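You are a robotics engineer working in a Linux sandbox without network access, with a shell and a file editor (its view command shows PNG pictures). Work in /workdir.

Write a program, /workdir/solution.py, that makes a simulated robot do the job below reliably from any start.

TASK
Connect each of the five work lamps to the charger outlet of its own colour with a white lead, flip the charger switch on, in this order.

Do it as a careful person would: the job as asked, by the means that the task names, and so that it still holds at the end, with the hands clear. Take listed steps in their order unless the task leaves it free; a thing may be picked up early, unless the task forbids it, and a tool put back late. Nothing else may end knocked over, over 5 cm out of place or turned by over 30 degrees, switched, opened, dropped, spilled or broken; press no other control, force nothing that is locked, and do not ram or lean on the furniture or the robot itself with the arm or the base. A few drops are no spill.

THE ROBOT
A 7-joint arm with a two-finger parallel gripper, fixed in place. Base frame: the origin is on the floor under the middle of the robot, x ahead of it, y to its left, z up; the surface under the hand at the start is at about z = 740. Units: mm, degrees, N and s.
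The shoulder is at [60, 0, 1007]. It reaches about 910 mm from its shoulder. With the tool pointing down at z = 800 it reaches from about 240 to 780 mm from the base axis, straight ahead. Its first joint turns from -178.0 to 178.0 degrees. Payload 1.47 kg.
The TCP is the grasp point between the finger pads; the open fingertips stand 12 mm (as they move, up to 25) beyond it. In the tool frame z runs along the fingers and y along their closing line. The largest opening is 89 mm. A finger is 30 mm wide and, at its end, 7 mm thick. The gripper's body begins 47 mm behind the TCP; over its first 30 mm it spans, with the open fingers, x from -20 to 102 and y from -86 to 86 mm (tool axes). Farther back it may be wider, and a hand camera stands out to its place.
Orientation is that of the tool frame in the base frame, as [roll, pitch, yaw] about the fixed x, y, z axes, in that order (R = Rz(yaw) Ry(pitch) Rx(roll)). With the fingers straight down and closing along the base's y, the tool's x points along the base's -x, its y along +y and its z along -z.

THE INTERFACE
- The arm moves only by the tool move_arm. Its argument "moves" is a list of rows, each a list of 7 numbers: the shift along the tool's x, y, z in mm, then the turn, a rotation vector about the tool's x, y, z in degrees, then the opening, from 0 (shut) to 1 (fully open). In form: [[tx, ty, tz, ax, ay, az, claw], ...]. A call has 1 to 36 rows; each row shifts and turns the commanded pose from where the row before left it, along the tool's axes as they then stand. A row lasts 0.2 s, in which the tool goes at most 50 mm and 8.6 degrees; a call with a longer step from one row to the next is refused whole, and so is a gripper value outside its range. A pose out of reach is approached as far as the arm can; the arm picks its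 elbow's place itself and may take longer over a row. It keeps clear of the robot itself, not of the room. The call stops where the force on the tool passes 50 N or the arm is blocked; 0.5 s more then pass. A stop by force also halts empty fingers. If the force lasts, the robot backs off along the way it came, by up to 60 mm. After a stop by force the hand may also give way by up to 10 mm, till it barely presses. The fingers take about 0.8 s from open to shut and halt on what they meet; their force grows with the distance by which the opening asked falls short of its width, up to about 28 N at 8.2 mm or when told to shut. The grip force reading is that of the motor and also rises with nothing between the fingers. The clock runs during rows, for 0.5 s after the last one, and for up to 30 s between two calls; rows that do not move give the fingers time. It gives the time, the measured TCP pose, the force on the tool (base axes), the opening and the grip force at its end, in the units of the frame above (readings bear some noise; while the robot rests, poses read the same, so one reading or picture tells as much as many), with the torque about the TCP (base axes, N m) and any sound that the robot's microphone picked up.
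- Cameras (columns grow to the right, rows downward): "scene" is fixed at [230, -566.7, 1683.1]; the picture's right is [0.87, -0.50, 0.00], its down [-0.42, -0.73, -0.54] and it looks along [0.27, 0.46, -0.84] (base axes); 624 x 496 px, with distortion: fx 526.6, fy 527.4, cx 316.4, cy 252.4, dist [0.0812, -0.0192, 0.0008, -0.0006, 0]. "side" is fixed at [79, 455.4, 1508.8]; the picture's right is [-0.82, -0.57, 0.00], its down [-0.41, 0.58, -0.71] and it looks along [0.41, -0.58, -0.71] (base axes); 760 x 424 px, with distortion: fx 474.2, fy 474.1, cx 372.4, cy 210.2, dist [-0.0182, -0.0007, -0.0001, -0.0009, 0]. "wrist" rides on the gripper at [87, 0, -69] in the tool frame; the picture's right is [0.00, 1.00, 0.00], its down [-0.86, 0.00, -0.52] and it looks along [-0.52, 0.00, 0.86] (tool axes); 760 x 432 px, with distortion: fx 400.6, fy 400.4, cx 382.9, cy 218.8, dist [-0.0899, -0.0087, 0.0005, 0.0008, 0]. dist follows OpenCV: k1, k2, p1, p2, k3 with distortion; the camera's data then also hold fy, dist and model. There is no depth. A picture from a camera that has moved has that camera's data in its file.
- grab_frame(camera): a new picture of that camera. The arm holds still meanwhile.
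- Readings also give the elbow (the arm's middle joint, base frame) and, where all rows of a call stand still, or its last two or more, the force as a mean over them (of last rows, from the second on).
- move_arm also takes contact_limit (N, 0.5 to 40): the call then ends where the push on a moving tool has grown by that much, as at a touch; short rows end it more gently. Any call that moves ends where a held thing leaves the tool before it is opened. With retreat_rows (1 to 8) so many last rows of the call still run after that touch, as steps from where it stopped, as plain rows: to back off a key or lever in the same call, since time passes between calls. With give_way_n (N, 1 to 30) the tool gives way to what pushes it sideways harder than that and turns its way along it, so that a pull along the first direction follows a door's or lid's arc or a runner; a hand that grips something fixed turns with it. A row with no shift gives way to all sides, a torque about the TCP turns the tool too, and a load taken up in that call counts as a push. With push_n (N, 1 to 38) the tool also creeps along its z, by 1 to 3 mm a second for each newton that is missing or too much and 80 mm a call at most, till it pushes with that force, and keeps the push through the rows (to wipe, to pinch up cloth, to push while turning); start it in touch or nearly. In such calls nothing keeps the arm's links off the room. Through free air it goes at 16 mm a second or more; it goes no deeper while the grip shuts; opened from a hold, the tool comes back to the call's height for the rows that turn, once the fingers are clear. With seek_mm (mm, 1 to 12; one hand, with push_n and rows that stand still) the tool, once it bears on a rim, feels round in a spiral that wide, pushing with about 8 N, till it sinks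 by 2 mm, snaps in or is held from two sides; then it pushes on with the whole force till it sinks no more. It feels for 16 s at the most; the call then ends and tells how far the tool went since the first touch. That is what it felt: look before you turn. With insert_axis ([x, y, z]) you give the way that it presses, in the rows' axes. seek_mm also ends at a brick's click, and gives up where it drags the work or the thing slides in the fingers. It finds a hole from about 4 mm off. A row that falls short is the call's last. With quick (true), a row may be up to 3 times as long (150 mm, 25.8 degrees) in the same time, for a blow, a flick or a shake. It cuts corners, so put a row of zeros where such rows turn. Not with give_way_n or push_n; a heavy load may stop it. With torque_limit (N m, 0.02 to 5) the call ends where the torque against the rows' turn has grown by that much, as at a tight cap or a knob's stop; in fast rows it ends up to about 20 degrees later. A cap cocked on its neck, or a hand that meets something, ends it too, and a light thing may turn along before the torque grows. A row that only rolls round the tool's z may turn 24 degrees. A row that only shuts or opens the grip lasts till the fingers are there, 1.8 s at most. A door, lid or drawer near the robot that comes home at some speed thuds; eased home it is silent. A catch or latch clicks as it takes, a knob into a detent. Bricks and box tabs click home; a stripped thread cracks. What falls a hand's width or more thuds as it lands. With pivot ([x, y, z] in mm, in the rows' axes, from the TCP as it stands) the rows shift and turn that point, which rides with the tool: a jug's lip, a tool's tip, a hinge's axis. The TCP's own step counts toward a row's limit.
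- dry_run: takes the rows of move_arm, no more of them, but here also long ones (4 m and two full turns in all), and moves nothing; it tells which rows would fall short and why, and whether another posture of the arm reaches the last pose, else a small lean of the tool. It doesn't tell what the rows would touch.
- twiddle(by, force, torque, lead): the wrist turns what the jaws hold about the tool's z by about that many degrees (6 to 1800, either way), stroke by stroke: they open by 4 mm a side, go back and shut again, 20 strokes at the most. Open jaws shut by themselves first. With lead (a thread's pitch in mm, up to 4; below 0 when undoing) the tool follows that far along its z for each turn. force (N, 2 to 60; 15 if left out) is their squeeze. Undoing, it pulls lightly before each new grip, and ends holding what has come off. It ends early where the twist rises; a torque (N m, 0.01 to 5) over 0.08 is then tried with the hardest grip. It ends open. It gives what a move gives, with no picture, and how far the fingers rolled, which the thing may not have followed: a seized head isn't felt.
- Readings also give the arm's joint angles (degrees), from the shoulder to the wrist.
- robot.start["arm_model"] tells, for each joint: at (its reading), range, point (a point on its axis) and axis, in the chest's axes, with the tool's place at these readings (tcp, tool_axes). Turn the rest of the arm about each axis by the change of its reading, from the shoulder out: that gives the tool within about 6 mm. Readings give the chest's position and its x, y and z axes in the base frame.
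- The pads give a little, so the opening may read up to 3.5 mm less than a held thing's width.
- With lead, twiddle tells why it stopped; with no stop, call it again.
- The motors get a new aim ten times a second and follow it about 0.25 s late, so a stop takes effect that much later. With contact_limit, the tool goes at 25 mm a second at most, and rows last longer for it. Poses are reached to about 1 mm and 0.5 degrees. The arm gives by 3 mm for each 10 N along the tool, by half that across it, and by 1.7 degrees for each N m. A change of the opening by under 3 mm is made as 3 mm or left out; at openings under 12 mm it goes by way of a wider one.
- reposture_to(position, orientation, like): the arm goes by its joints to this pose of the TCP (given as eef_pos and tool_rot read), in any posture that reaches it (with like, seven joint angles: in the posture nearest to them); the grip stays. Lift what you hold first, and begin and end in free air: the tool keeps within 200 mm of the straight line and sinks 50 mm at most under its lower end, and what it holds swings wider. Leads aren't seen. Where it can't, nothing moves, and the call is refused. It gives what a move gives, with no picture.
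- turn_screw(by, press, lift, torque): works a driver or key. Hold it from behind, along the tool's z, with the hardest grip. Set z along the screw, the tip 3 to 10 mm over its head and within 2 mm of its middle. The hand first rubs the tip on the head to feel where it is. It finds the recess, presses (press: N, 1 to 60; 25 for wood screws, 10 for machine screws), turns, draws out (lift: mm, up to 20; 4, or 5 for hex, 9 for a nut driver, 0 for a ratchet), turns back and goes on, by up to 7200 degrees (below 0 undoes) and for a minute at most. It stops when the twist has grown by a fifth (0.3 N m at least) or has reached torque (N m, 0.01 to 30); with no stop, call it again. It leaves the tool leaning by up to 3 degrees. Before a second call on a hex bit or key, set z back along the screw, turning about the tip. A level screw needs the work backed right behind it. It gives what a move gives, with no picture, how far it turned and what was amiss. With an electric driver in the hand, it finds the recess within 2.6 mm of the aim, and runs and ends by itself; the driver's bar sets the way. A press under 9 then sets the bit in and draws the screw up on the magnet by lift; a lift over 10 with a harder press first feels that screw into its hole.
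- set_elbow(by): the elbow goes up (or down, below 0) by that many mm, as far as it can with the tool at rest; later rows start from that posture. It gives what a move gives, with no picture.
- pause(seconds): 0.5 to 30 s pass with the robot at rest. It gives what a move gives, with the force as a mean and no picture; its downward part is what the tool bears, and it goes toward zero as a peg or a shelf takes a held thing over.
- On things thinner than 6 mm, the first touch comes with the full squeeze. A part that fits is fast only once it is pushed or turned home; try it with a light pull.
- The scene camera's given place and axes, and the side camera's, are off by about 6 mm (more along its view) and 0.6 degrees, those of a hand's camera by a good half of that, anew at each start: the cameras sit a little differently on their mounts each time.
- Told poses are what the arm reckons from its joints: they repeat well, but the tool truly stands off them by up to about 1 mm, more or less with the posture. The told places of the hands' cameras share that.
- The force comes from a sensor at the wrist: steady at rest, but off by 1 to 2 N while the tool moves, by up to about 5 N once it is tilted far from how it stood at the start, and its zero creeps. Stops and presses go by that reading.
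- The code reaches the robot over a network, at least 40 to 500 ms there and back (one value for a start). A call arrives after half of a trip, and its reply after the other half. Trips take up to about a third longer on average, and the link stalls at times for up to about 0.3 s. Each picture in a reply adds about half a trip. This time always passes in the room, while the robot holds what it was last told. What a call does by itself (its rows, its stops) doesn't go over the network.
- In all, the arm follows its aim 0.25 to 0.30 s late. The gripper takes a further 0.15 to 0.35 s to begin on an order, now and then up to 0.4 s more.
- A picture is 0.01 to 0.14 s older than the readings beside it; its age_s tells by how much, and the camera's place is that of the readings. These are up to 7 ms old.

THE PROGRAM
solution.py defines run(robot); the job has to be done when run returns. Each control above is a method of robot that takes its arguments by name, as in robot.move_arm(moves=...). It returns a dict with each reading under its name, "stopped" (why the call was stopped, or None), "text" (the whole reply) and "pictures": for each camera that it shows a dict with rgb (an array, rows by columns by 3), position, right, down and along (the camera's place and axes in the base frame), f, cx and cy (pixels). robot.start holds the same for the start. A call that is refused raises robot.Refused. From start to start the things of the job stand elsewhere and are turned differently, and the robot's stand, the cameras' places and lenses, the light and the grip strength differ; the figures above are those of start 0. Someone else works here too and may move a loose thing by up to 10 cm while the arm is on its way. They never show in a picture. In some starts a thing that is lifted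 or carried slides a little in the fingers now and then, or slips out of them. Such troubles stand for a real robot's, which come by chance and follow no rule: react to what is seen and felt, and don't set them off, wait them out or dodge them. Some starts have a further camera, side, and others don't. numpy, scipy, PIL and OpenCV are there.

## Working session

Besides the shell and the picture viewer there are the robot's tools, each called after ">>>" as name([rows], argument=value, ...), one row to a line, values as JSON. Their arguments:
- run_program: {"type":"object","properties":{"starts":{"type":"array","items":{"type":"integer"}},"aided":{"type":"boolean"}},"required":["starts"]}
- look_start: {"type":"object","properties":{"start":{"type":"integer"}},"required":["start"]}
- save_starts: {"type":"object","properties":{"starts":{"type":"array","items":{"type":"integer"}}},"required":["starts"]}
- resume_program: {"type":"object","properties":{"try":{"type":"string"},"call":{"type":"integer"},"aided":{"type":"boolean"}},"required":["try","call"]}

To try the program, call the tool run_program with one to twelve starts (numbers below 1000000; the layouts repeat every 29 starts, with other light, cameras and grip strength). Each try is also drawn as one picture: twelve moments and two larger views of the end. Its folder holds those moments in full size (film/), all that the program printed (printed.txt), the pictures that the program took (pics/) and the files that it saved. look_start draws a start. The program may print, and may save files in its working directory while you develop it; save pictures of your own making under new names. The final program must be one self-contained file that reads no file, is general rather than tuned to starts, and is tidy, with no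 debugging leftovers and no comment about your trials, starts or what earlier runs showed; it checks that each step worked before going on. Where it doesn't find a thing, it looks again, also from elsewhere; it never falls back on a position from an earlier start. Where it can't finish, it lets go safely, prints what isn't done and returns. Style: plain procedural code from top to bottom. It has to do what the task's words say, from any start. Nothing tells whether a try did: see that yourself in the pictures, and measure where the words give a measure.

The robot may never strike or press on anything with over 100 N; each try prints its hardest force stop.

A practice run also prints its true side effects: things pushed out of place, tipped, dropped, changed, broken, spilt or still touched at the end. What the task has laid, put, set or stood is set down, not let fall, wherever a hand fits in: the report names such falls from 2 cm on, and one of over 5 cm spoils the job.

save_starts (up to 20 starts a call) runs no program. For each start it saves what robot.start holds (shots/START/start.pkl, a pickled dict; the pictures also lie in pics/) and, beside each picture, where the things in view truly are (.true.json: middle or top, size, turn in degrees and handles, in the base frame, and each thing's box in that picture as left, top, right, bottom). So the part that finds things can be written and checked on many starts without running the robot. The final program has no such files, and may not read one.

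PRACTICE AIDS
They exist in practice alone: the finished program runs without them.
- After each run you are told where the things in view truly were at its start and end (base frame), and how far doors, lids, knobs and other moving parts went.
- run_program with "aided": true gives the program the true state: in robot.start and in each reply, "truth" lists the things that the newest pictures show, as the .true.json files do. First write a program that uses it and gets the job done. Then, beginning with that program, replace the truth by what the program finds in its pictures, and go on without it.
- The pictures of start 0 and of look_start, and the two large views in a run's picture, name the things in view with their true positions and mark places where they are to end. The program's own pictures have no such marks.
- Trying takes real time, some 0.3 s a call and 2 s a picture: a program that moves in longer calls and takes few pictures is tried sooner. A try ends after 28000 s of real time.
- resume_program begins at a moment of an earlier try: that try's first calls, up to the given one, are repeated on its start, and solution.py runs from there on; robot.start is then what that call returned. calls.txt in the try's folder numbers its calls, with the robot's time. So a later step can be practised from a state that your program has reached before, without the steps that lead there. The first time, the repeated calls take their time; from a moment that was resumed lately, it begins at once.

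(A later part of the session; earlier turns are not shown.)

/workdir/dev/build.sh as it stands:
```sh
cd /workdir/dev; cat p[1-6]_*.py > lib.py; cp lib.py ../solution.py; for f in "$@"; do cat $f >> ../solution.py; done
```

```bash
cd /workdir; cat dev/p6_job.py; cat dev/dbg.py
```

```text
# ---------------------------------------------------------------- handling plugs

def survey(bot, wider=False):
    """Views of the table before the rack."""
    places = list(beside(bot.charger, -150.0, (-330.0, -110.0, 110.0, 330.0)))
    if wider:
        places += list(beside(bot.charger, -290.0, (420.0, 210.0, 0.0, -210.0, -420.0)))
    return look_down(bot, places)


def plug_grip(plug, yaw):
    """The pose that takes a lying plug a little behind its middle, with the fingertips just over the table."""
    return np.r_[beside(plug, -GRIP_BACK, 0, FINGERTIP + 1.5), yaw, 0.0, 0.0]


def plug_pose(socket, gap, in_hand, yaw, lean):
    """The pose that holds a plug before a socket, with this gap between its tip and the face."""
    return pose_with(beside(socket, -PLUG_TIP - gap, 0, SOCKET_HEIGHT), in_hand, yaw, 0.0, lean)


def hover(bot, grip):
    """Go over a grip, near enough for a close look."""
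    take_posture(bot, raised(grip, SAFE_HEIGHT - grip[2]))
    return move(bot, raised(grip, 65), opening=30.0)


def look_at_plug(bot, plug, yaw):
    """Go over a plug and look at it closely; gives the plug and the map round it, or None if it has gone."""
    if not hover(bot, plug_grip(plug, yaw)):
        return None, None
    plan = table_map([look(bot)], *np.transpose([plug.at - 70, plug.at + 70]))
    return next((found for found in find_plugs(bot, plan) if same_place(found, plug)), None), plan


def take_plug(bot, plug, plan, yaw):
    """Grip a plug from over it; gives the place of its middle in the tool frame, or None."""
    landing = beside(plug, *corners((np.arange(-22, 11, 2), (-20, -17, -14, -11, 11, 14, 17, 20))).T)
    cluttered = (map_values(plan, plan.white, landing) > 0.5).sum() > 2
    grip = raised(plug_grip(plug, yaw), 3.5 * cluttered)
    move(bot, raised(grip, 16), opening=23.0)
    move(bot, grip, contact_limit=6)
    if present_pose(bot)[2] > grip[2] + 4 or not 9.5 < set_opening(bot, 0.0) < 14:
        return None
    pose = present_pose(bot)
    ahead = (beside(plug, 0) - pose[:3]) @ tool_axes(pose)[:, 0]
    return np.array([ahead, 0.0, pose[2] - TABLE - PLUG_HEIGHT])


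def holds_plug(bot):
    return bot.reply["width"] > 8


def let_go(bot):
    """Open the fingers a little and draw them off, up to the safe height."""
    set_opening(bot, 22.0)
    axes = tool_axes(bot.aim)
    back, clear = (bot.aim + np.r_[axes @ (3, 0, depth), 0, 0, 0] for depth in (-6, -40))
    move(bot, back, clear, raised(clear, SAFE_HEIGHT - clear[2]))


def carry_way(bot, start, end):
    """Poses from one place to another at carrying height, backing off from the rack where the turning hand needs it."""
    start, end = (np.r_[pose[:2], CARRY_HEIGHT, pose[3:]] for pose in (start, end))
    for room in (0.0, 70.0, 130.0):
        way = [start]
        for pose in (start, end):
            excess = max(offsets(bot.charger, pose)[0] + room, 0.0)
            way.append(pose - np.r_[excess * unit(bot.charger.heading), 0, 0, 0, 0])
        if hand_is_clear(bot, way + [end]):
            break
    return way + [end]


def lay_aside(bot, in_hand, near, yaw):
    """Lay the held plug on a free spot before the rack, not far from a given place."""
    clutter = ndimage.uniform_filter(bot.plan.white + ~bot.plan.seen, 64)
    spots = beside(bot.charger, *grid((-260, -100), (-300, 340), 10.0).reshape(-1, 2).T, PLUG_HEIGHT)
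    spot = spots[np.argmin(2500 * map_values(bot.plan, clutter, spots) + np.linalg.norm(spots[:, :2] - near, axis=1))]
    pose = pose_with(spot, in_hand, yaw)
    move(bot, *carry_way(bot, bot.aim, pose), raised(pose, 18), step=25.0)
    if holds_plug(bot):
        move(bot, raised(pose, -1), contact_limit=4)


def draw_out(bot, plug):
    """Draw a plug that the fingers can't get at away from the rack by its cable."""
    clutter = ndimage.uniform_filter(bot.plan.white, 36)
    for behind, point, before in zip(plug.cable[6:], plug.cable[5:], plug.cable[4:]):
        yaw = bearing(behind - before)
        grips = [np.r_[point, TABLE + FINGERTIP + 0.7, wrap(yaw + side), 0, 0] for side in (0, 180)]
        grip = next((grip for grip in grips if not overwind(grip) and hand_is_clear(bot, [grip])), None)
        if grip is not None and map_values(bot.plan, clutter, point[None])[0] < 0.2 and np.linalg.norm(point - SHOULDER) < 700:
            break
    else:
        return
    if hover(bot, grip):
        move(bot, raised(grip, 16), opening=23.0)
        move(bot, grip, contact_limit=6)
        set_opening(bot, 0.0)
        away = 0.7 * (point - plug.at) / np.linalg.norm(point - plug.at) - unit(bot.charger.heading)
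        end = grip + np.r_[70 * away, 0, 0, 0, 0]
        if move(bot, raised(grip, 15)) and move(bot, raised(end, 15), contact_limit=5):
            move(bot, raised(end, 3), contact_limit=4)
    let_go(bot)


def shift_plug(bot, plug):
    """Bring a plug that lies awkwardly to a free spot, turned towards the rack."""
    turn = wrap(bot.charger.heading - plug.heading)
    yaws = [wrap(plug.heading + side) + extra for side in (180, 0) for extra in (-360, 0, 360)]
    yaws = [yaw for yaw in yaws if overwind(plug_grip(plug, yaw)) < 15 and hand_is_clear(bot, [plug_grip(plug, yaw)])]
    in_hand = None
    if yaws and np.linalg.norm(plug.at - SHOULDER) < 715:
        yaw = min(yaws, key=lambda yaw: max(abs(yaw + turn), 180) + abs(wrap(yaw - plug.heading - 180)))
        found, plan = look_at_plug(bot, plug, yaw)
        if found is not None:
            in_hand = take_plug(bot, found, plan, yaw + wrap(found.heading - plug.heading))
            if in_hand is not None:
                lay_aside(bot, in_hand, plug.at, float(np.clip(yaw + turn, -180, 180)))
            let_go(bot)
    if in_hand is None:
        draw_out(bot, plug)


# ---------------------------------------------------------------- the rack and its lamps

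def locate_charger(bot):
    """Sweep the table for the charger; the first pictures also serve to calibrate the camera."""
    for reach in (700.0, 540.0, 820.0):
        views = look_down(bot, [(reach, left) for left in (-300.0, -70.0, 160.0)])
        if not bot.camera_error.any():
            calibrate_camera(bot, views, bot.reply["width"])
            views = [read_picture(bot, view.picture) for view in views]
        bot.charger = find_charger(views)
        if bot.charger:
            return True
    return False


def locate_lamps(bot):
    """Find all lamps that stand on the table: from over the rack, then from before and behind it."""
    bot.lamps = {}
    for ahead in (45.0, -130.0, 150.0):
        views = look_down(bot, beside(bot.charger, ahead, (-235.0, 30.0, 280.0)))
        for colour in HUES:
            lamp = bot.lamps.get(colour) or find_lamp(views, bot.charger, colour)
            if lamp:
                bot.lamps[colour] = lamp
        if len(bot.lamps) == len(HUES):
            return


def lamp_grip(lamp):
    """The pose that holds a lamp by the top of its upright, with the fingers slanting to reach far."""
    return pose_with(beside(lamp, 75, 0, 117), (0, 0, 20), lamp.heading, 35.0)


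def lower_into_slot(bot, slot):
    """Lower the held lamp till it stands on the table in the slot, stepping off the guides and the rail."""
    ahead, left = -4.0, slot
    for _ in range(7):
        pose = lamp_grip(placed(beside(bot.charger, ahead, left), bot.charger.heading))
        move(bot, np.r_[pose[:2], bot.aim[2], pose[3:]])
        if bot.reply["width"] < 55:
            return False
        free = np.array(bot.reply["ft_torque"])
        move(bot, raised(pose, -4), contact_limit=10)
        above = present_pose(bot)[2] - pose[2]
        if above < 5:
            return True
        if above > 25:
            ahead -= 9
        else:
            left -= 2.0 * np.sign((bot.reply["ft_torque"] - free)[:2] @ unit(bot.charger.heading))
        move(bot, raised(bot.aim, 5))
    return False


def return_lamp(bot, colour, slot):
    """Stand a lamp in a slot, where the rail backs it while its plug is pushed in."""
    lamp = find_lamp(look_down(bot, beside(bot.lamps[colour], 35, (-70.0, 70.0)), 340.0), bot.charger, colour)
    if lamp is None:
        return
    grip = lamp_grip(lamp)
    ahead, height = (112, 70) if offsets(bot.charger, lamp.at)[0] > 20 else (-130, 46)
    way = [grip] + [lamp_grip(placed(beside(bot.charger, depth, slot), bot.charger.heading)) for depth in (ahead, -4)]
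    way = [raised(pose, height) for pose in way]
    move(bot, raised(grip, 90), opening=77.0)
    if move(bot, raised(grip, 45)) and move(bot, grip, contact_limit=8) and set_opening(bot, 0.0) > 55:
        if move(bot, *way, step=20.0) and not lower_into_slot(bot, slot) and bot.reply["width"] > 55:
            move(bot, *way[::-1], step=20.0)
        if bot.aim[2] > grip[2] + 8 and bot.reply["width"] > 55:
            move(bot, raised(bot.aim, grip[2] - 4 - bot.aim[2]), contact_limit=10)
    set_opening(bot, 76.0)
    rise(bot)


def clear_slot(bot, slot):
    """Move away the plugs that lie where a lamp is to stand, or too close before that place."""
    for _ in range(3):
        find_leads(bot, look_down(bot, beside(bot.charger, -60.0, (slot - 100, slot + 100))))
        places = [offsets(bot.charger, plug.at) for plug in bot.plugs]
        near = [plug for plug, (ahead, left) in zip(bot.plugs, places) if ahead > -24 and abs(left - slot) < 55 and plug.score > 0.6]
        if not near:
            return
        shift_plug(bot, near[0])


def arrange_lamps(bot):
    """Find the lamps, and put those that stand outside the rack's slots into free ones near their outlets."""
    for _ in range(6):
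        locate_lamps(bot)
        slots = {colour: slot_of(bot.charger, lamp) for colour, lamp in bot.lamps.items()}
        astray = [colour for colour, slot in slots.items() if slot is None]
        free = [slot for slot in SLOTS if slot not in slots.values()]
        if not astray:
            return
        rows, columns = linear_sum_assignment([[(slot - bot.charger.outlets[colour]) ** 2 for slot in free] for colour in astray])
        for row, column in zip(rows, columns):
            clear_slot(bot, free[column])
            return_lamp(bot, astray[row], free[column])


# ---------------------------------------------------------------- plugging in

def wrist_plans(bot, plug, socket):
    """The ways (effort, yaw at the plug, yaw at the socket) in which the wrist can take a plug to a socket."""
    plans = []
    for final in (socket.heading + 180, socket.heading - 180):
        for extra in (-360, 0, 360):
            turn = wrap(socket.heading - plug.heading) + extra
            grip = plug_grip(plug, final - turn)
            strain = max(overwind(grip), overwind(np.r_[beside(socket, -20), final]))
            if abs(turn) < 215 and strain < 21 and hand_is_clear(bot, [grip]):
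                plans.append((abs(turn) + 2 * strain, final - turn, final))
    return sorted(plans)


def choose_plug(bot, leads):
    """The loose plug to move next and its socket: a begun lead first, else the one nearest to the rack."""
    for lead in leads:
        if lead.socket:
            return lead.plugs[0], other_end(lead.socket)
    colours = [colour for colour in bot.lamps if (colour, "lamp") not in bot.plugged and (colour, "outlet") not in bot.plugged]
    options = []
    for lead, colour in itertools.product(leads, colours):
        ways = []
        for (first, second), kind in itertools.product(((0, 1), (1, 0)), ("lamp", "outlet")):
            plug, other = lead.plugs[first], lead.plugs[second]
            socket, partner = socket_place(bot, (colour, kind)), socket_place(bot, other_end((colour, kind)))
            turning = lead.turning * (second - first) + wrap(partner.heading - other.heading) - wrap(socket.heading - plug.heading)
            looped = abs(turning + 180 * np.sign(offsets(socket, partner.at)[1])) > 180
            effort = 1.3 * np.linalg.norm(plug.at - socket.at) + np.linalg.norm(other.at - partner.at) + 200 * looped
            effort += 250 * (not wrist_plans(bot, plug, socket)) + 100 * (not wrist_plans(bot, other, partner))
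            effort += 150 * bot.failures.count((colour, kind))
            ways.append((effort, plug, (colour, kind)))
        options.append(min(ways, key=lambda way: way[0]))
    if not options:
        return None, None
    efforts = np.reshape([option[0] for option in options], (len(leads), len(colours)))
    pairs = zip(*linear_sum_assignment(efforts ** 2))
    row, column = max(pairs, key=lambda pair: sum(offsets(bot.charger, plug.at)[0] for plug in leads[pair[0]].plugs))
    return options[row * len(colours) + column][1:]


def push_home(bot, name, in_hand, yaw, lean):
    """From before a socket, aim at its hole and push the held plug in; True if it snapped home."""
    socket = socket_place(bot, name)
    for gap, side in ((17, 0), (28, 0), (20, 5), (20, -5)):
        guess = placed(beside(socket, 0, side), socket.heading)
        move(bot, plug_pose(guess, gap, in_hand, yaw, lean), contact_limit=8)
        if not holds_plug(bot):
            return False
        view = look(bot)
        tint = chroma(view, bot.charger, name[0])
        hole = find_hole(view, tint, guess)
        if hole:
            break
    else:
        return False
    plug_shift(view, tint, present_pose(bot), in_hand)
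    backed = placed(beside(hole, -offsets(bot.charger, hole.at)[0]), hole.heading)
    move(bot, plug_pose(hole, 2, in_hand, yaw, lean), step=10.0)
    move(bot, plug_pose(backed, -22, in_hand, yaw, lean), contact_limit=22, step=4.0)
    heard = bot.reply["text"]
    for force in (20, 32):
        if "snap" in heard or not holds_plug(bot):
            break
        bot.reply = bot.robot.move_arm(moves=[[0, 0, 0, 0, 0, 0, 0]] * 5, push_n=force, seek_mm=5, insert_axis=[-1, 0, 0])
        heard = bot.reply["text"]
    if np.linalg.norm(bot.reply["force"]) > 6:
        move(bot, present_pose(bot))
    if "snap" not in heard:
        move(bot, plug_pose(hole, 25, in_hand, yaw, lean), step=10.0)
    return "snap" in heard


def plug_in(bot, plug, name):
    """Take a plug to the named socket. One that doesn't go in is laid down for a new grip."""
    socket = socket_place(bot, name)
    plans = wrist_plans(bot, plug, socket)
    if not plans or bot.failures[-3:] == [name] * 3 and len(bot.failures) % 2:
        shift_plug(bot, plug)
        return False
    _, yaw, final = plans[0]
    found, plan = look_at_plug(bot, plug, yaw)
    if found is None:
        return False
    yaw += wrap(found.heading - plug.heading)
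    grip = plug_grip(found, yaw)
    for lean in -np.sign(socket.at[1]) * np.array([0.0, 8.0, 15.0, 22.0]):
        before, beyond = (plug_pose(socket, gap, (-GRIP_BACK, 0, FINGERTIP - 5), final, lean) for gap in (50, -24))
        if can_reach(bot, grip, *carry_way(bot, grip, before), before, beyond):
            break
    else:
        shift_plug(bot, plug)
        return False

    done = False
    in_hand = take_plug(bot, found, plan, yaw)
    if in_hand is not None:
        before, near = (plug_pose(socket, gap, in_hand, final, lean) for gap in (50, 28))
        move(bot, *carry_way(bot, grip, before), near, step=25.0)
        done = holds_plug(bot) and push_home(bot, name, in_hand, final, lean)
        if not done and holds_plug(bot):
            lay_aside(bot, in_hand, beside(socket, -110)[:2], final)
    let_go(bot)
    return done


def connect_lamps(bot):
    """Move plug after plug, looking anew before each, till every lamp is joined to its outlet."""
    blind = 0
    while len(bot.failures) < 25 and blind < 4:
        views = survey(bot, wider=blind > 0)
        if not all(lamp_in_place(views, bot.charger, colour, lamp) for colour, lamp in bot.lamps.items()):
            arrange_lamps(bot)
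            views = survey(bot, wider=blind > 0)
        bot.plugged = [socket for socket in bot.plugged if plug_seen_in(views, socket_place(bot, socket))]
        if len(bot.plugged) == 2 * len(HUES):
            return
        plug, socket = choose_plug(bot, find_leads(bot, views))
        blind = blind + 1 if plug is None else 0
        if plug is not None:
            (bot.plugged if plug_in(bot, plug, socket) else bot.failures).append(socket)


# ---------------------------------------------------------------- the switch

def switch_is_on(bot):
    """Whether the switch's dark knob has gone over and the pilot light, dark while off, is lit."""
    view = look_down(bot, [beside(bot.charger, SWITCH[0] - 10, SWITCH[1] - 7)], 330.0)[0]
    lefts = SWITCH[1] + np.arange(-26.0, 12.1, 0.5)
    flanks = np.array([sample(view, view.brightness, beside(bot.charger, SWITCH[0] + side, lefts, 86)) for side in (-7, 7)]).min(axis=0)
    knob = lefts[flanks <= (flanks.min() + flanks.max()) / 2].mean()
    pilot = sample(view, view.brightness, beside(bot.charger, *(PILOT_LIGHT + grid((-5, 5), (-3, 5)).reshape(-1, 2)).T, CHARGER_HEIGHT))
    return knob < SWITCH[1] - 9 and np.percentile(pilot, 5) > 0.75 * np.median(pilot)


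def switch_on(bot):
    """Slide the switch over with the edge of the shut fingers."""
    for force in (16, 28, 40):
        start, end = (pose_with(beside(bot.charger, SWITCH[0], SWITCH[1] + left, CHARGER_HEIGHT + 8), (0, 0, FINGERTIP),
                                bot.charger.heading + 90, 0.0, -25.0) for left in (33, -4))
        take_posture(bot, raised(start, SAFE_HEIGHT - start[2]))
        set_opening(bot, 0.0)
        if move(bot, raised(start, 25)) and move(bot, start, contact_limit=6):
            move(bot, end, contact_limit=force, step=3.0)
            move(bot, start)
        if switch_is_on(bot):
            return True
    return False


def run(robot):
    start = robot.start
    axes = Rotation.from_euler("xyz", start["tool_rot"], degrees=True).as_matrix()
    bot = SimpleNamespace(
        robot=robot, reply=start, opening=FULL_OPENING, camera_error=np.zeros(6),
        camera_offset=start["pictures"]["wrist"]["position"] - np.array(start["eef_pos"]) - axes @ CAMERA_AT,
        charger=None, lamps={}, leads=[], plugs=[], plan=None, plugged=[], failures=[])
    bot.aim = present_pose(bot)

    if not locate_charger(bot):
        print("Not done: the charger wasn't found.")
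        return
    arrange_lamps(bot)
    connect_lamps(bot)
    missing = [colour for colour in HUES if not {(colour, "lamp"), (colour, "outlet")} <= set(bot.plugged)]
    if missing:
        print("Not done: these lamps aren't connected, so the charger stays off:", ", ".join(missing))
    elif not switch_on(bot):
        print("Not done: all lamps are connected, but the charger isn't switched on.")
    else:
        print("Done: all five lamps are connected and the charger is on.")
    rise(bot)


# ======== debugging wrapper (dev only)
import pickle, time as _time
np.set_printoptions(precision=1, suppress=True, linewidth=200)
_LOG = open('log.txt', 'w'); _N = [0]; _B = [None]; _K = [0]; _EV = []
def _log(*a):
    print(_N[0], *a, file=_LOG); _LOG.flush()
def _f(x):
    if isinstance(x, SimpleNamespace):
        if hasattr(x, 'at'): return '<%.1f %.1f h%.1f%s>' % (*x.at, x.heading, ' s%.2f' % x.score if hasattr(x, 'score') else '')
        if hasattr(x, 'turning'): return 'L(%s %s c%.0f t%.0f)' % (_f(x.plugs), x.socket, x.cost, x.turning)
        return '.'
    if isinstance(x, (list, tuple)): return '[' + ' '.join(_f(v) for v in x) + ']'
    if isinstance(x, (float, np.floating)): return '%.1f' % x
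    return str(x)
def _wrap(name, quiet=None):
    fn = globals()[name]
    def w(*a, **k):
        r = fn(*a, **k)
        if quiet is None or r != quiet: _log('  ', name, '' if name in ('choose_plug', 'plug_shift') else _f([v for v in a if v is not _B[0] and np.ndim(v if isinstance(v, np.ndarray) else 0) < 2]), '->', _f(r))
        if name in ('plug_in', 'return_lamp', 'switch_on', 'shift_plug', 'draw_out'): _EV.append((_N[0], name, a[2] if name == 'plug_in' else a[1:], r))
        return r
    globals()[name] = w
for _n in 'find_charger find_lamp find_leads choose_plug look_at_plug take_plug find_hole plug_shift push_home plug_in lay_aside shift_plug draw_out return_lamp lower_into_slot switch_is_on switch_on'.split(): _wrap(_n)
for _n in 'lamp_in_place plug_seen_in can_reach'.split(): _wrap(_n, True)
_fl = find_leads
def find_leads(bot, views):
    r = _fl(bot, views); plan = bot.plan
    im = cv2.cvtColor(np.uint8(plan.white * 255), cv2.COLOR_GRAY2BGR); im[~plan.seen] = (60, 0, 0)
    im = np.ascontiguousarray(im[::-1, ::-1]); H, W = im.shape[:2]
    px = lambda q: (int(W - 1 - (q[1] - plan.origin[1])), int(H - 1 - (q[0] - plan.origin[0])))
    for p in bot.plugs:
        cv2.arrowedLine(im, px(p.at), px(p.at + 30 * unit(p.heading)), (0, 0, 255), 1, tipLength=.3); cv2.putText(im, '%.2f' % p.score, px(p.at + [9, 0]), 0, .4, (0, 255, 255), 1)
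    for l in r: cv2.line(im, px(l.plugs[0].at), px(socket_place(bot, l.socket).at if l.socket else l.plugs[1].at), (0, 255, 0), 1)
    cv2.imwrite('map_%03d.png' % _N[0], im[70:, 130:-130])
    return r
_look = look
def look(bot):
    _B[0] = bot; v = _look(bot)
    pickle.dump({k: x for k, x in vars(bot).items() if k not in ('robot', 'plan', 'reply')}, open('bot_%03d.pkl' % _N[0], 'wb'))
    return v
class _Robot:
    def __init__(s, r): s._r = r; s.start = r.start; s.Refused = r.Refused
    def __getattr__(s, n):
        def call(**k):
            _N[0] += 1
            try: r = getattr(s._r, n)(**k)
            except s.Refused as e:
                _log(n, 'REFUSED', e); raise
            if n == 'grab_frame': _log('pic')
            elif n == 'dry_run': _log('dry', r['text'][:110])
            else:
                ex = [l for l in r['text'].split('\n') if l.split(':')[0] not in ('t', 'eef_pos', 'tool_rot', 'force', 'ft_torque', 'width', 'gripper_force', 'joint angles', 'elbow', 'chest position', 'chest axes') and not l.startswith('joints allow')]
                _log(n[:4], len(k.get('moves', ())), {a: b for a, b in k.items() if a in ('contact_limit', 'push_n')} or '', 't%.0f' % r['t'], present_pose(SimpleNamespace(reply=r)), 'F', r['force'], 'T', r['ft_torque'], 'w', r['width'], 'j3', round(r['joint angles'][2]), 'j7', round(r['joint angles'][6]), 'e', round(r['elbow'][2]), ' | '.join(ex).replace("the force on the tool changed by as much as was asked; the commanded pose now lies on the row's line, as far along as the tool got", 'limit'))
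            return r
        return call
_run = run
def run(robot):
    t0 = _time.time()
    try: _run(_Robot(robot))
    finally:
        print(' '.join('%d:%s%s' % (n, a[0][0] + a[1][0].upper() if k == 'plug_in' else k[:6], '' if r or r is None else '!') for n, k, a, r in _EV), 'real %.0fs' % (_time.time() - t0))
```

```bash
cd /workdir; bash dev/build.sh dbg.py; python -c "import solution" ; rm -f log.txt
```

```text
(no output)
```

>>> run_program(starts=[1,3,4,11,15,23])

```text
start 1: the program ran to its end; ended at 1081 s after 646 calls; force stops 0; side effects: none; picture: runs/013_start1/film.png
truly, at the start (base frame, mm): charging lead middle [443.0, 188.0, 742.0]; charging plug middle [423.0, 61.0, 746.0], turned -104.0 degrees; charging plug middle [467.0, 62.0, 746.0], turned -76.0 degrees; charging lead middle [607.0, 197.0, 742.0]; charging plug middle [538.0, 96.0, 746.0], turned -71.0 degrees; charging plug middle [573.0, 69.0, 746.0], turned 63.0 degrees; charging lead middle [460.0, -87.0, 742.0]; charging plug middle [507.0, 33.0, 746.0], turned -112.0 degrees; charging plug middle [545.0, 10.0, 746.0], turned -131.0 degrees; charging lead middle [519.0, -310.0, 742.0]; charging plug middle [579.0, -196.0, 746.0], turned -111.0 degrees; charging plug middle [614.0, -223.0, 746.0], turned -151.0 degrees; charging lead middle [624.0, -418.0, 742.0]; charging plug middle [572.0, -309.0, 746.0], turned 120.0 degrees; charging plug middle [610.0, -287.0, 746.0], turned 109.0 degrees; charger switch middle [739.0, -176.0, 818.0], slid to 0.0 (shut 0.0, open 14.0)
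truly, at the end (base frame, mm): charging lead middle [565.0, 80.0, 760.0]; charging plug middle [662.0, -71.0, 776.0], turned 154.0 degrees; charging plug middle [662.0, 230.0, 776.0], turned 68.0 degrees; charging lead middle [555.0, 74.0, 758.0]; charging plug middle [661.0, -26.0, 776.0], turned 171.0 degrees; charging plug middle [663.0, 150.0, 776.0], turned -156.0 degrees; charging lead middle [550.0, -44.0, 756.0]; charging plug middle [662.0, 70.0, 776.0], turned 41.0 degrees; charging plug middle [662.0, -159.0, 776.0], turned -9.0 degrees; charging lead middle [565.0, -211.0, 759.0]; charging plug middle [662.0, -115.0, 776.0], turned 13.0 degrees; charging plug middle [662.0, -301.0, 776.0], turned 91.0 degrees; charging lead middle [543.0, -274.0, 759.0]; charging plug middle [662.0, -203.0, 776.0], turned -13.0 degrees; charging plug middle [649.0, -381.0, 777.0], turned -103.0 degrees; charger switch middle [739.0, -176.0, 818.0], slid to 0.0 (shut 0.0, open 14.0)
truly, parts that move: charger switch slides from 0 (shut) to 14 (open) mm: 0 at the start, 0 to 0 on the way, 0 at the end
Not done: these lamps aren't connected, so the charger stays off: orange
34:pL 57:pO 80:oL 90:draw_o 90:shift_ 90:pL! 107:draw_o 107:shift_ 107:pL! 119:pL! 142:draw_o 142:shift_ 142:pL! 154:pL! 176:draw_o 176:shift_ 176:pL! 193:pL! 219:draw_o 219:shift_ 219:pL! 251:return 275:oL! 298:oO 310:oL! 330:draw_o 330:shift_ 330:pL! 347:pL! 364:pL! 390:draw_o 390:shift_ 390:pL! 408:draw_o 408:shift_ 408:oL! 431:pL 468:bL 491:bO 514:rL 537:rO 560:yL 583:yO real 3801s

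start 3: the program ran to its end; ended at 949 s after 558 calls; force stops 22, the hardest at 50 N; side effects: none; picture: runs/013_start3/film.png
truly, at the start (base frame, mm): charging lead middle [469.0, 167.0, 742.0]; charging plug middle [422.0, 47.0, 746.0], turned -117.0 degrees; charging plug middle [465.0, 38.0, 746.0], turned -89.0 degrees; charging lead middle [643.0, 178.0, 742.0]; charging plug middle [604.0, 63.0, 746.0], turned -41.0 degrees; charging plug middle [644.0, 46.0, 746.0], turned 79.0 degrees; charging lead middle [443.0, -199.0, 742.0]; charging plug middle [478.0, -75.0, 746.0], turned -107.0 degrees; charging plug middle [518.0, -94.0, 746.0], turned -125.0 degrees; charging lead middle [554.0, -310.0, 742.0]; charging plug middle [563.0, -196.0, 746.0], turned -168.0 degrees; charging plug middle [607.0, -189.0, 746.0], turned 92.0 degrees; charging lead middle [670.0, -428.0, 742.0]; charging plug middle [579.0, -337.0, 746.0], turned 132.0 degrees; charging plug middle [615.0, -312.0, 746.0], turned -75.0 degrees; charger switch middle [739.0, -126.0, 818.0], slid to 0.0 (shut 0.0, open 14.0)
truly, at the end (base frame, mm): charging lead middle [468.0, 167.0, 742.0]; charging plug middle [422.0, 47.0, 746.0], turned -117.0 degrees; charging plug middle [465.0, 38.0, 746.0], turned -148.0 degrees; charging lead middle [566.0, 98.0, 748.0]; charging plug middle [662.0, 23.0, 776.0], turned 155.0 degrees; charging plug middle [645.0, 45.0, 746.0], turned -20.0 degrees; charging lead middle [443.0, -199.0, 742.0]; charging plug middle [478.0, -75.0, 746.0], turned -107.0 degrees; charging plug middle [518.0, -94.0, 746.0], turned -125.0 degrees; charging lead middle [554.0, -310.0, 742.0]; charging plug middle [563.0,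 -196.0, 746.0], turned -168.0 degrees; charging plug middle [607.0, -189.0, 746.0], turned 92.0 degrees; charging lead middle [670.0, -428.0, 742.0]; charging plug middle [579.0, -337.0, 746.0], turned 132.0 degrees; charging plug middle [615.0, -312.0, 746.0], turned -75.0 degrees; charger switch middle [739.0, -126.0, 818.0], slid to 0.0 (shut 0.0, open 14.0)
truly, parts that move: charger switch slides from 0 (shut) to 14 (open) mm: 0 at the start, 0 to 0 on the way, 0 at the end
Not done: these lamps aren't connected, so the charger stays off: red, orange, yellow, blue, purple
34:bO 51:bL! 68:bL! 85:bL! 111:draw_o 111:shift_ 111:bL! 128:bL! 154:draw_o 154:shift_ 154:bL! 171:bL! 197:draw_o 197:shift_ 197:bL! 214:bL! 240:draw_o 240:shift_ 240:bL! 257:bL! 283:draw_o 283:shift_ 283:bL! 300:bL! 326:draw_o 326:shift_ 326:bL! 343:bL! 369:draw_o 369:shift_ 369:bL! 386:bL! 412:draw_o 412:shift_ 412:bL! 429:bL! 455:draw_o 455:shift_ 455:bL! 472:bL! 498:draw_o 498:shift_ 498:bL! 515:bL! 541:draw_o 541:shift_ 541:bL! 558:bL! real 2556s

start 4: the program ran to its end; ended at 570 s after 305 calls; force stops 2, the hardest at 58 N; side effects: none; picture: runs/013_start4/film.png
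truly, at the start (base frame, mm): charging lead middle [488.0, 291.0, 743.0]; charging plug middle [433.0, 170.0, 746.0], turned 158.0 degrees; charging plug middle [473.0, 168.0, 746.0], turned -142.0 degrees; charging lead middle [523.0, 287.0, 743.0]; charging plug middle [550.0, 161.0, 746.0], turned -3.0 degrees; charging plug middle [592.0, 177.0, 746.0], turned 24.0 degrees; charging lead middle [446.0, -107.0, 742.0]; charging plug middle [469.0, 20.0, 746.0], turned -101.0 degrees; charging plug middle [510.0, 5.0, 746.0], turned -120.0 degrees; charging lead middle [579.0, -245.0, 742.0]; charging plug middle [579.0, -142.0, 746.0], turned -172.0 degrees; charging plug middle [619.0, -124.0, 746.0], turned 156.0 degrees; charging lead middle [680.0, -368.0, 742.0]; charging plug middle [599.0, -267.0, 746.0], turned 120.0 degrees; charging plug middle [638.0, -246.0, 746.0], turned -70.0 degrees; charger switch middle [739.0, -76.0, 818.0], slid to 0.0 (shut 0.0, open 14.0)
truly, at the end (base frame, mm): charging lead middle [543.0, 163.0, 757.0]; charging plug middle [662.0, 73.0, 776.0], turned -172.0 degrees; charging plug middle [662.0, 250.0, 776.0], turned 17.0 degrees; charging lead middle [564.0, 180.0, 756.0]; charging plug middle [661.0, 29.0, 775.0], turned 179.0 degrees; charging plug middle [660.0, 330.0, 776.0], turned 121.0 degrees; charging lead middle [550.0, 55.0, 757.0]; charging plug middle [662.0, 171.0, 776.0], turned 21.0 degrees; charging plug middle [662.0, -59.0, 776.0], turned 91.0 degrees; charging lead middle [551.0, -94.0, 756.0]; charging plug middle [662.0, -15.0, 776.0], turned 78.0 degrees; charging plug middle [662.0, -199.0, 776.0], turned -96.0 degrees; charging lead middle [550.0, -197.0, 756.0]; charging plug middle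 [660.0, -103.0, 775.0], turned -77.0 degrees; charging plug middle [662.0, -280.0, 776.0], turned 41.0 degrees; charger switch middle [739.0, -90.0, 818.0], slid to 14.0 (shut 0.0, open 14.0)
truly, parts that move: charger switch slides from 0 (shut) to 14 (open) mm: 0 at the start, 0 to 14 on the way, 14 at the end
Done: all five lamps are connected and the charger is on.
34:oO 57:oL 74:pL! 97:pO 125:pL! 148:pL 171:yL 194:yO 217:rO 240:rL 263:bL 286:bO 305:switch real 2181s

start 11: the program ran to its end; ended at 1337 s after 742 calls; force stops 2, the hardest at 63 N; side effects: none; picture: runs/013_start11/film.png
truly, at the start (base frame, mm): charging lead middle [419.0, 299.0, 742.0]; charging plug middle [476.0, 183.0, 746.0], turned -69.0 degrees; charging plug middle [511.0, 209.0, 746.0], turned -41.0 degrees; charging lead middle [624.0, 331.0, 742.0]; charging plug middle [627.0, 216.0, 746.0], turned 16.0 degrees; charging plug middle [670.0, 207.0, 746.0], turned 173.0 degrees; charging lead middle [584.0, -106.0, 742.0]; charging plug middle [519.0, -4.0, 746.0], turned -130.0 degrees; charging plug middle [554.0, 23.0, 746.0], turned 109.0 degrees; charging lead middle [438.0, -377.0, 742.0]; charging plug middle [410.0, -251.0, 746.0], turned -79.0 degrees; charging plug middle [454.0, -249.0, 746.0], turned -98.0 degrees; charging lead middle [602.0, -395.0, 742.0]; charging plug middle [593.0, -266.0, 746.0], turned -87.0 degrees; charging plug middle [637.0, -271.0, 746.0], turned -106.0 degrees; charger switch middle [739.0, -126.0, 818.0], slid to 0.0 (shut 0.0, open 14.0)
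truly, at the end (base frame, mm): charging lead middle [480.0, 137.0, 764.0]; charging plug middle [293.0, 91.0, 750.0], turned 126.0 degrees; charging plug middle [662.0, 201.0, 776.0], turned 136.0 degrees; charging lead middle [563.0, 120.0, 757.0]; charging plug middle [662.0, -21.0, 776.0], turned -132.0 degrees; charging plug middle [657.0, 278.0, 776.0], turned -122.0 degrees; charging lead middle [551.0, 14.0, 757.0]; charging plug middle [662.0, 120.0, 776.0], turned -16.0 degrees; charging plug middle [662.0, -108.0, 776.0], turned 90.0 degrees; charging lead middle [435.0, -379.0, 742.0]; charging plug middle [409.0, -251.0, 746.0], turned -16.0 degrees; charging plug middle [425.0, -259.0, 746.0], turned -139.0 degrees; charging lead middle [546.0, -152.0, 758.0]; charging plug middle [662.0, -65.0, 776.0], turned 48.0 degrees; charging plug middle [653.0, -247.0, 776.0], turned 87.0 degrees; charger switch middle [739.0, -126.0, 818.0], slid to 0.0 (shut 0.0, open 14.0)
truly, parts that move: charger switch slides from 0 (shut) to 14 (open) mm: 0 at the start, 0 to 0 on the way, 0 at the end
Not done: these lamps aren't connected, so the charger stays off: orange, blue
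26:shift_ 47:return 76:pL 96:pO! 113:pO! 130:pO! 156:draw_o 156:shift_ 156:pO! 179:pO 202:yL 225:yO 248:rO 271:rL 294:bL 313:bO! 342:bO! 360:bO! 387:draw_o 387:shift_ 387:bO! 405:bO! 432:draw_o 432:shift_ 432:bO! 450:bO! 477:draw_o 477:shift_ 477:bO! 495:bO! 522:draw_o 522:shift_ 522:bO! 540:bO! 567:draw_o 567:shift_ 567:bO! 585:bO! 612:draw_o 612:shift_ 612:bO! 630:bO! 657:draw_o 657:shift_ 657:bO! 674:oL! 691:oO! 708:oL! 725:oO! 742:oL! real 4292s

start 15: the program ran to its end; ended at 1249 s after 715 calls; force stops 1, the hardest at 50 N; side effects: none; picture: runs/013_start15/film.png
truly, at the start (base frame, mm): charging lead middle [515.0, 119.0, 742.0]; charging plug middle [447.0, 9.0, 746.0], turned -127.0 degrees; charging plug middle [488.0, -7.0, 746.0], turned -99.0 degrees; charging lead middle [661.0, 245.0, 742.0]; charging plug middle [613.0, 133.0, 746.0], turned -44.0 degrees; charging plug middle [653.0, 114.0, 746.0], turned 74.0 degrees; charging lead middle [576.0, -244.0, 742.0]; charging plug middle [581.0, -115.0, 746.0], turned -93.0 degrees; charging plug middle [624.0, -124.0, 746.0], turned -112.0 degrees; charging lead middle [491.0, -386.0, 742.0]; charging plug middle [469.0, -259.0, 746.0], turned -81.0 degrees; charging plug middle [513.0, -259.0, 746.0], turned -100.0 degrees; charging lead middle [603.0, -365.0, 742.0]; charging plug middle [618.0, -237.0, 746.0], turned -98.0 degrees; charging plug middle [660.0, -250.0, 746.0], turned -117.0 degrees; charger switch middle [789.0, -176.0, 818.0], slid to 0.0 (shut 0.0, open 14.0)
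truly, at the end (base frame, mm): charging lead middle [678.0, 88.0, 761.0]; charging plug middle [712.0, -27.0, 776.0], turned -101.0 degrees; charging plug middle [713.0, 150.0, 776.0], turned 42.0 degrees; charging lead middle [617.0, 75.0, 756.0]; charging plug middle [712.0, -71.0, 776.0], turned 133.0 degrees; charging plug middle [713.0, 230.0, 776.0], turned 97.0 degrees; charging lead middle [604.0, -45.0, 764.0]; charging plug middle [712.0, 70.0, 776.0], turned -27.0 degrees; charging plug middle [711.0, -159.0, 777.0], turned 169.0 degrees; charging lead middle [594.0, -288.0, 757.0]; charging plug middle [712.0, -203.0, 776.0], turned -2.0 degrees; charging plug middle [712.0, -380.0, 776.0], turned -88.0 degrees; charging lead middle [607.0, -266.0, 757.0]; charging plug middle [711.0, -115.0, 776.0], turned -67.0 degrees; charging plug middle [666.0, -306.0, 777.0], turned -119.0 degrees; charger switch middle [789.0, -176.0, 818.0], slid to 0.0 (shut 0.0, open 14.0)
truly, parts that move: charger switch slides from 0 (shut) to 14 (open) mm: 0 at the start, 0 to 0 on the way, 0 at the end
Not done: these lamps aren't connected, so the charger stays off: purple
34:pL 58:pO 81:yL 104:yO 127:rO 150:rL 182:oL! 194:pL! 207:pL! 220:pL! 233:pL! 256:draw_o 256:shift_ 256:pL! 288:return 312:draw_o 312:shift_ 312:pL! 334:draw_o 334:shift_ 334:pL! 346:pL! 368:draw_o 368:shift_ 368:pL! 381:pL! 403:draw_o 403:shift_ 403:pL! 415:pL! 439:bO 460:draw_o 460:shift_ 460:pL! 484:bL 525:oO 537:pL! 559:draw_o 559:shift_ 559:pL! 584:oL 651:pL! real 4037s

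start 23: the program ran to its end; ended at 1002 s after 496 calls; force stops 0; side effects: none; picture: runs/013_start23/film.png
truly, at the start (base frame, mm): charging lead middle [375.0, 126.0, 742.0]; charging plug middle [400.0, 0.0, 746.0], turned -84.0 degrees; charging plug middle [441.0, 16.0, 746.0], turned -56.0 degrees; charging lead middle [651.0, 319.0, 742.0]; charging plug middle [641.0, 191.0, 746.0], turned -99.0 degrees; charging plug middle [685.0, 195.0, 746.0], turned -72.0 degrees; charging lead middle [656.0, -45.0, 742.0]; charging plug middle [559.0, 40.0, 746.0], turned 128.0 degrees; charging plug middle [594.0, 68.0, 746.0], turned -55.0 degrees; charging lead middle [427.0, -246.0, 742.0]; charging plug middle [436.0, -118.0, 746.0], turned -95.0 degrees; charging plug middle [479.0, -128.0, 746.0], turned -114.0 degrees; charging lead middle [557.0, -402.0, 742.0]; charging plug middle [607.0, -284.0, 746.0], turned -114.0 degrees; charging plug middle [644.0, -307.0, 746.0], turned -132.0 degrees; charger switch middle [789.0, -126.0, 818.0], slid to 0.0 (shut 0.0, open 14.0)
truly, at the end (base frame, mm): charging lead middle [669.0, 139.0, 759.0]; charging plug middle [712.0, 23.0, 776.0], turned 117.0 degrees; charging plug middle [712.0, 200.0, 777.0], turned -33.0 degrees; charging lead middle [618.0, 126.0, 755.0]; charging plug middle [711.0, -20.0, 775.0], turned -180.0 degrees; charging plug middle [710.0, 280.0, 776.0], turned 154.0 degrees; charging lead middle [602.0, -1.0, 756.0]; charging plug middle [712.0, 120.0, 776.0], turned -3.0 degrees; charging plug middle [711.0, -109.0, 777.0], turned 177.0 degrees; charging lead middle [594.0, -159.0, 759.0]; charging plug middle [712.0, -65.0, 776.0], turned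 -175.0 degrees; charging plug middle [712.0, -249.0, 777.0], turned 146.0 degrees; charging lead middle [594.0, -244.0, 756.0]; charging plug middle [712.0, -153.0, 776.0], turned 147.0 degrees; charging plug middle [713.0, -330.0, 776.0], turned -90.0 degrees; charger switch middle [789.0, -140.0, 818.0], slid to 14.0 (shut 0.0, open 14.0)
truly, parts that move: charger switch slides from 0 (shut) to 14 (open) mm: 0 at the start, 0 to 14 on the way, 14 at the end
Done: all five lamps are connected and the charger is on.
29:return 58:yL 81:yO 105:oL 129:oO 152:rL 169:rO! 186:rO! 203:rO! 229:draw_o 229:shift_ 229:rO! 246:rO! 272:draw_o 272:shift_ 272:rO! 289:rO! 315:draw_o 315:shift_ 315:rO! 332:rO! 358:draw_o 358:shift_ 358:rO! 382:rO 406:pL 430:pO 453:bO 477:bL 496:switch real 3193s
```

```bash
cd /workdir; cat dev/rp.py; sed -n '/^80 /,/^120 /p' runs/013_start1/log.txt | cut -c1-260
```

```text
import sys;sys.path.insert(0,'/workdir/dev')
from lib import *
import pickle,json,glob,os,re
np.set_printoptions(precision=2,suppress=True,linewidth=170)
def picfiles(run):
    calls=[int(l.split()[0]) for l in open(f'{run}/log.txt') if l.split()[1:2]==['pic']]
    fs=sorted(glob.glob(f'{run}/pics/*_wrist.png'),key=lambda f:int(os.path.basename(f).split('_')[0]))
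    return dict(zip(calls,fs[len(fs)-len(calls):]))
def getbot(run,n): return SimpleNamespace(**pickle.load(open(f'{run}/bot_{n:03d}.pkl','rb')))
def getview(run,n,bot=None):
    f=picfiles(run)[n];j=json.load(open(f[:-3]+'json'));p={k:(np.array(v) if isinstance(v,list) else v) for k,v in j.items()}
    p['rgb']=cv2.imread(f)[:,:,::-1].copy();return read_picture(bot or getbot(run,n),p)
def lab(im,t):
    im=np.ascontiguousarray(im);cv2.putText(im,str(t),(3,14),0,.5,(0,0,255),1);return im
def sheet(ims,cols,out='/workdir/view/s.jpg'):
    h=max(i.shape[0] for i in ims);w=max(i.shape[1] for i in ims)
    ims=[cv2.copyMakeBorder(i,0,h-i.shape[0],0,w-i.shape[1],0) for i in ims]
    while len(ims)%cols: ims.append(np.zeros((h,w,3),np.uint8))
    cv2.imwrite(out,np.vstack([np.hstack(ims[r:r+cols]) for r in range(0,len(ims),cols)]))
def calls(run,key): return [int(l.split()[0]) for l in open(f'{run}/log.txt') if key in l]
80 move 6  t136 [ 646.4 -379.4  944.4 -179.7   -0.     0.1] F [0.2, -0.2, 0.0] T [0.02, 0.04, -0.02] w 22.4 j3 -20 j7 143 e 1091 out of reach, approached as far as the arm can: row 5 (row 5: the arm is stretched; short by 10.0 mm and 0.0 degrees)
80    plug_in [<612.6 -287.4 h118.5 s0.88> [orange lamp]] -> True
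81 move 2  t138 [ 644.  -378.7  954.7 -180.2   -0.2    0.3] F [0.0, -0.7, 0.3] T [0.1, 0.01, -0.01] w 22.4 j3 -18 j7 144 e 1085 
82 repo 0  t143 [ 488.  -445.  1014.8    0.1   30.9    0. ] F [0.4, 0.0, -0.2] T [0.01, 0.04, 0.0] w 22.4 j3 11 j7 -68 e 1279 
83 move 2  t144 [ 488.2 -445.  1016.     0.1   30.9    0. ] F [0.4, -0.1, -0.2] T [0.02, 0.04, 0.01] w 88.8 j3 11 j7 -68 e 1279 mean force: [0.35, -0.04, -0.18]
84 pic
85 move 6  t146 [ 487.6 -224.3 1015.1    0.    31.    -0.1] F [0.4, -0.2, -0.2] T [0.03, 0.04, 0.01] w 88.8 j3 18 j7 -57 e 1302 
86 pic
87 move 6  t149 [ 487.7   -4.  1015.4    0.    31.1   -0.1] F [0.2, -0.1, -0.3] T [0.01, 0.01, 0.01] w 88.8 j3 33 j7 -26 e 1271 
88 pic
89 move 6  t151 [ 487.5  215.5 1015.2    0.    31.    -0.1] F [0.3, -0.2, 0.0] T [0.02, 0.04, 0.0] w 88.8 j3 55 j7 17 e 1274 
90 pic
90    plug_seen_in [[. . . .] <676.8 -298.4 h-0.0>] -> False
90    find_leads [[. . . .]] -> [L([<662.1 -357.2 h76.5 s0.50>] ('purple', 'outlet') c14 t0) L([<578.6 -315.7 h112.5 s0.81>] ('orange', 'lamp') c5 t0) L([<425.1 62.8 h-90.0 s0.94> <469.1 63.3 h-90.0 s0.95>] None c2 t-180) L([<546.6 10.8 h58.5 s0.95> <508.6 33.
90    choose_plug  -> [<662.1 -357.2 h76.5 s0.50> [purple lamp]]
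90    draw_out [<662.1 -357.2 h76.5 s0.50>] -> None
90    shift_plug [<662.1 -357.2 h76.5 s0.50>] -> None
90    plug_in [<662.1 -357.2 h76.5 s0.50> [purple lamp]] -> False
91 repo 0  t159 [ 488.2  215.2 1015.2    0.1   31.2    0.3] F [0.3, -0.1, 0.0] T [0.01, 0.05, 0.01] w 88.8 j3 4 j7 48 e 1303 
92 pic
93 move 6  t160 [ 487.9   -5.  1015.2    0.    31.2    0.3] F [0.2, -0.5, 0.0] T [0.05, 0.02, 0.03] w 88.8 j3 -23 j7 16 e 1280 
94 pic
95 move 6  t162 [ 487.3 -225.  1015.4   -0.    31.2    0.1] F [0.5, -0.2, 0.0] T [0.03, 0.07, 0.02] w 88.8 j3 -57 j7 -19 e 1275 
96 pic
97 move 6  t164 [ 487.4 -444.6 1015.7    0.1   31.2    0.1] F [0.3, -0.5, -0.2] T [0.07, 0.02, 0.04] w 88.8 j3 -104 j7 -40 e 1239 
98 pic
98    find_leads [[. . . .]] -> [L([<662.9 -356.5 h75.0 s0.52>] ('purple', 'outlet') c12 t0) L([<578.9 -315.0 h112.5 s0.80>] ('orange', 'lamp') c5 t0) L([<424.4 62.5 h-90.0 s0.93> <468.4 63.0 h-90.0 s0.94>] None c3 t-182) L([<539.9 97.5 h-127.5 s0.95> <574.9 7
98    choose_plug  -> [<662.9 -356.5 h75.0 s0.52> [purple lamp]]
99 repo 0  t173 [ 625.  -377.7  955.4 -178.    -0.     0.2] F [0.3, -0.1, 0.9] T [0.01, 0.05, 0.0] w 88.8 j3 -19 j7 139 e 1159 
100 move 4  t175 [ 624.9 -377.2  830.2 -178.    -0.1    0. ] F [0.5, -0.3, 0.2] T [0.05, 0.09, 0.0] w 29.6 j3 -18 j7 137 e 1147 
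101 move 3  t176 [ 624.5 -377.6  781.7 -178.    -0.1    0. ] F [0.5, -0.4, 1.0] T [0.07, 0.07, 0.0] w 22.4 j3 -18 j7 136 e 1130 
102 move 2 {'contact_limit': 6} t177 [ 624.8 -377.9  766.  -178.    -0.1    0. ] F [0.3, -0.2, 0.3] T [0.03, 0.07, 0.0] w 22.4 j3 -18 j7 136 e 1124 
103 move 2  t179 [ 624.6 -378.3  766.5 -178.    -0.1    0. ] F [0.2, -2.1, 0.7] T [0.05, 0.08, -0.04] w 5.6 j3 -18 j7 136 e 1123 mean force: [0.54, -1.06, 0.44]
104 move 2  t180 [ 625.  -376.9  779.6 -177.9   -0.    -0.1] F [0.8, -0.5, -2.0] T [0.07, 0.15, 0.01] w 5.1 j3 -18 j7 136 e 1129 
105 move 4 {'contact_limit': 5} t182 [ 581.4 -388.2  780.8 -178.     0.1   -0. ] F [-5.5, 1.5, 0.3] T [0.02, 0.07, 0.08] w 5.1 j3 -17 j7 133 e 1161 stopped in row 2: limit
106 move 2  t184 [ 581.5 -388.5  780.6 -178.     0.2    0. ] F [0.4, 0.0, 0.2] T [0.01, 0.07, -0.01] w 22.1 j3 -17 j7 133 e 1161 mean force: [0.65, 0.16, -0.07]
107 move 6  t186 [ 582.1 -386.1  955.5 -178.     0.2    0. ] F [0.5, -0.3, 0.3] T [0.05, 0.08, -0.01] w 22.1 j3 -20 j7 135 e 1201 
107    draw_out [<662.9 -356.5 h75.0 s0.52>] -> None
107    shift_plug [<662.9 -356.5 h75.0 s0.52>] -> None
107    plug_in [<662.9 -356.5 h75.0 s0.52> [purple lamp]] -> False
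108 repo 0  t191 [ 488.  -445.  1015.9    0.    31.2   -0.1] F [0.3, -0.3, 0.0] T [0.04, 0.05, 0.02] w 22.1 j3 8 j7 -69 e 1279 
109 move 2  t193 [ 487.7 -444.5 1015.3    0.    31.2   -0.1] F [0.4, -0.2, -0.1] T [0.03, 0.04, 0.01] w 88.8 j3 8 j7 -69 e 1279 mean force: [0.36, -0.34, -0.07]
110 pic
111 move 6  t195 [ 487.5 -223.7 1015.2    0.    31.2   -0.1] F [0.6, -0.6, -0.3] T [0.07, 0.05, 0.04] w 88.8 j3 19 j7 -57 e 1302 
112 pic
113 move 6  t197 [ 487.8   -4.3 1015.6    0.    31.3   -0.1] F [0.7, -0.7, -0.2] T [0.1, 0.07, 0.05] w 88.8 j3 33 j7 -26 e 1272 
114 pic
115 move 6  t199 [ 487.5  216.2 1015.6    0.    31.2   -0.1] F [0.4, -0.6, 0.0] T [0.07, 0.06, 0.05] w 88.8 j3 56 j7 17 e 1274 
116 pic
116    plug_seen_in [[. . . .] <676.7 -378.6 h-0.0>] -> False
116    find_leads [[. . . .]] -> [L([<611.8 -366.3 h58.5 s0.42>] ('purple', 'outlet') c22 t0) L([<578.8 -318.8 h111.0 s0.83> <611.8 -379.3 h6.0 s0.60>] None c5 t78) L([<424.8 62.7 h-90.0 s0.94> <468.8 63.2 h-90.0 s0.95>] None c3 t-180) L([<540.3 97.2 h-127.5 s
116    choose_plug  -> [<611.8 -366.3 h58.5 s0.42> [purple lamp]]
117 repo 0  t208 [ 609.6 -370.3  955.6 -121.4    0.1    0.1] F [0.5, -0.2, 0.1] T [0.05, 0.08, -0.01] w 88.8 j3 -1 j7 87 e 1189 
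118 move 4  t211 [ 608.6 -371.7  831.9 -121.4   -0.    -0.2] F [0.6, -0.1, 0.2] T [0.02, 0.09, 0.0] w 29.6 j3 -2 j7 86 e 1171 
119 pic
119    look_at_plug [<611.8 -366.3 h58.5 s0.42> -121.5] -> [None .]
119    plug_in [<611.8 -366.3 h58.5 s0.42> [purple lamp]] -> False
120 move 4  t213 [ 608.3 -371.7  955.6 -121.4   -0.    -0.2] F [0.4, -0.2, 0.1] T [0.04, 0.06, 0.0] w 29.6 j3 -3 j7 86 e 1188 
```

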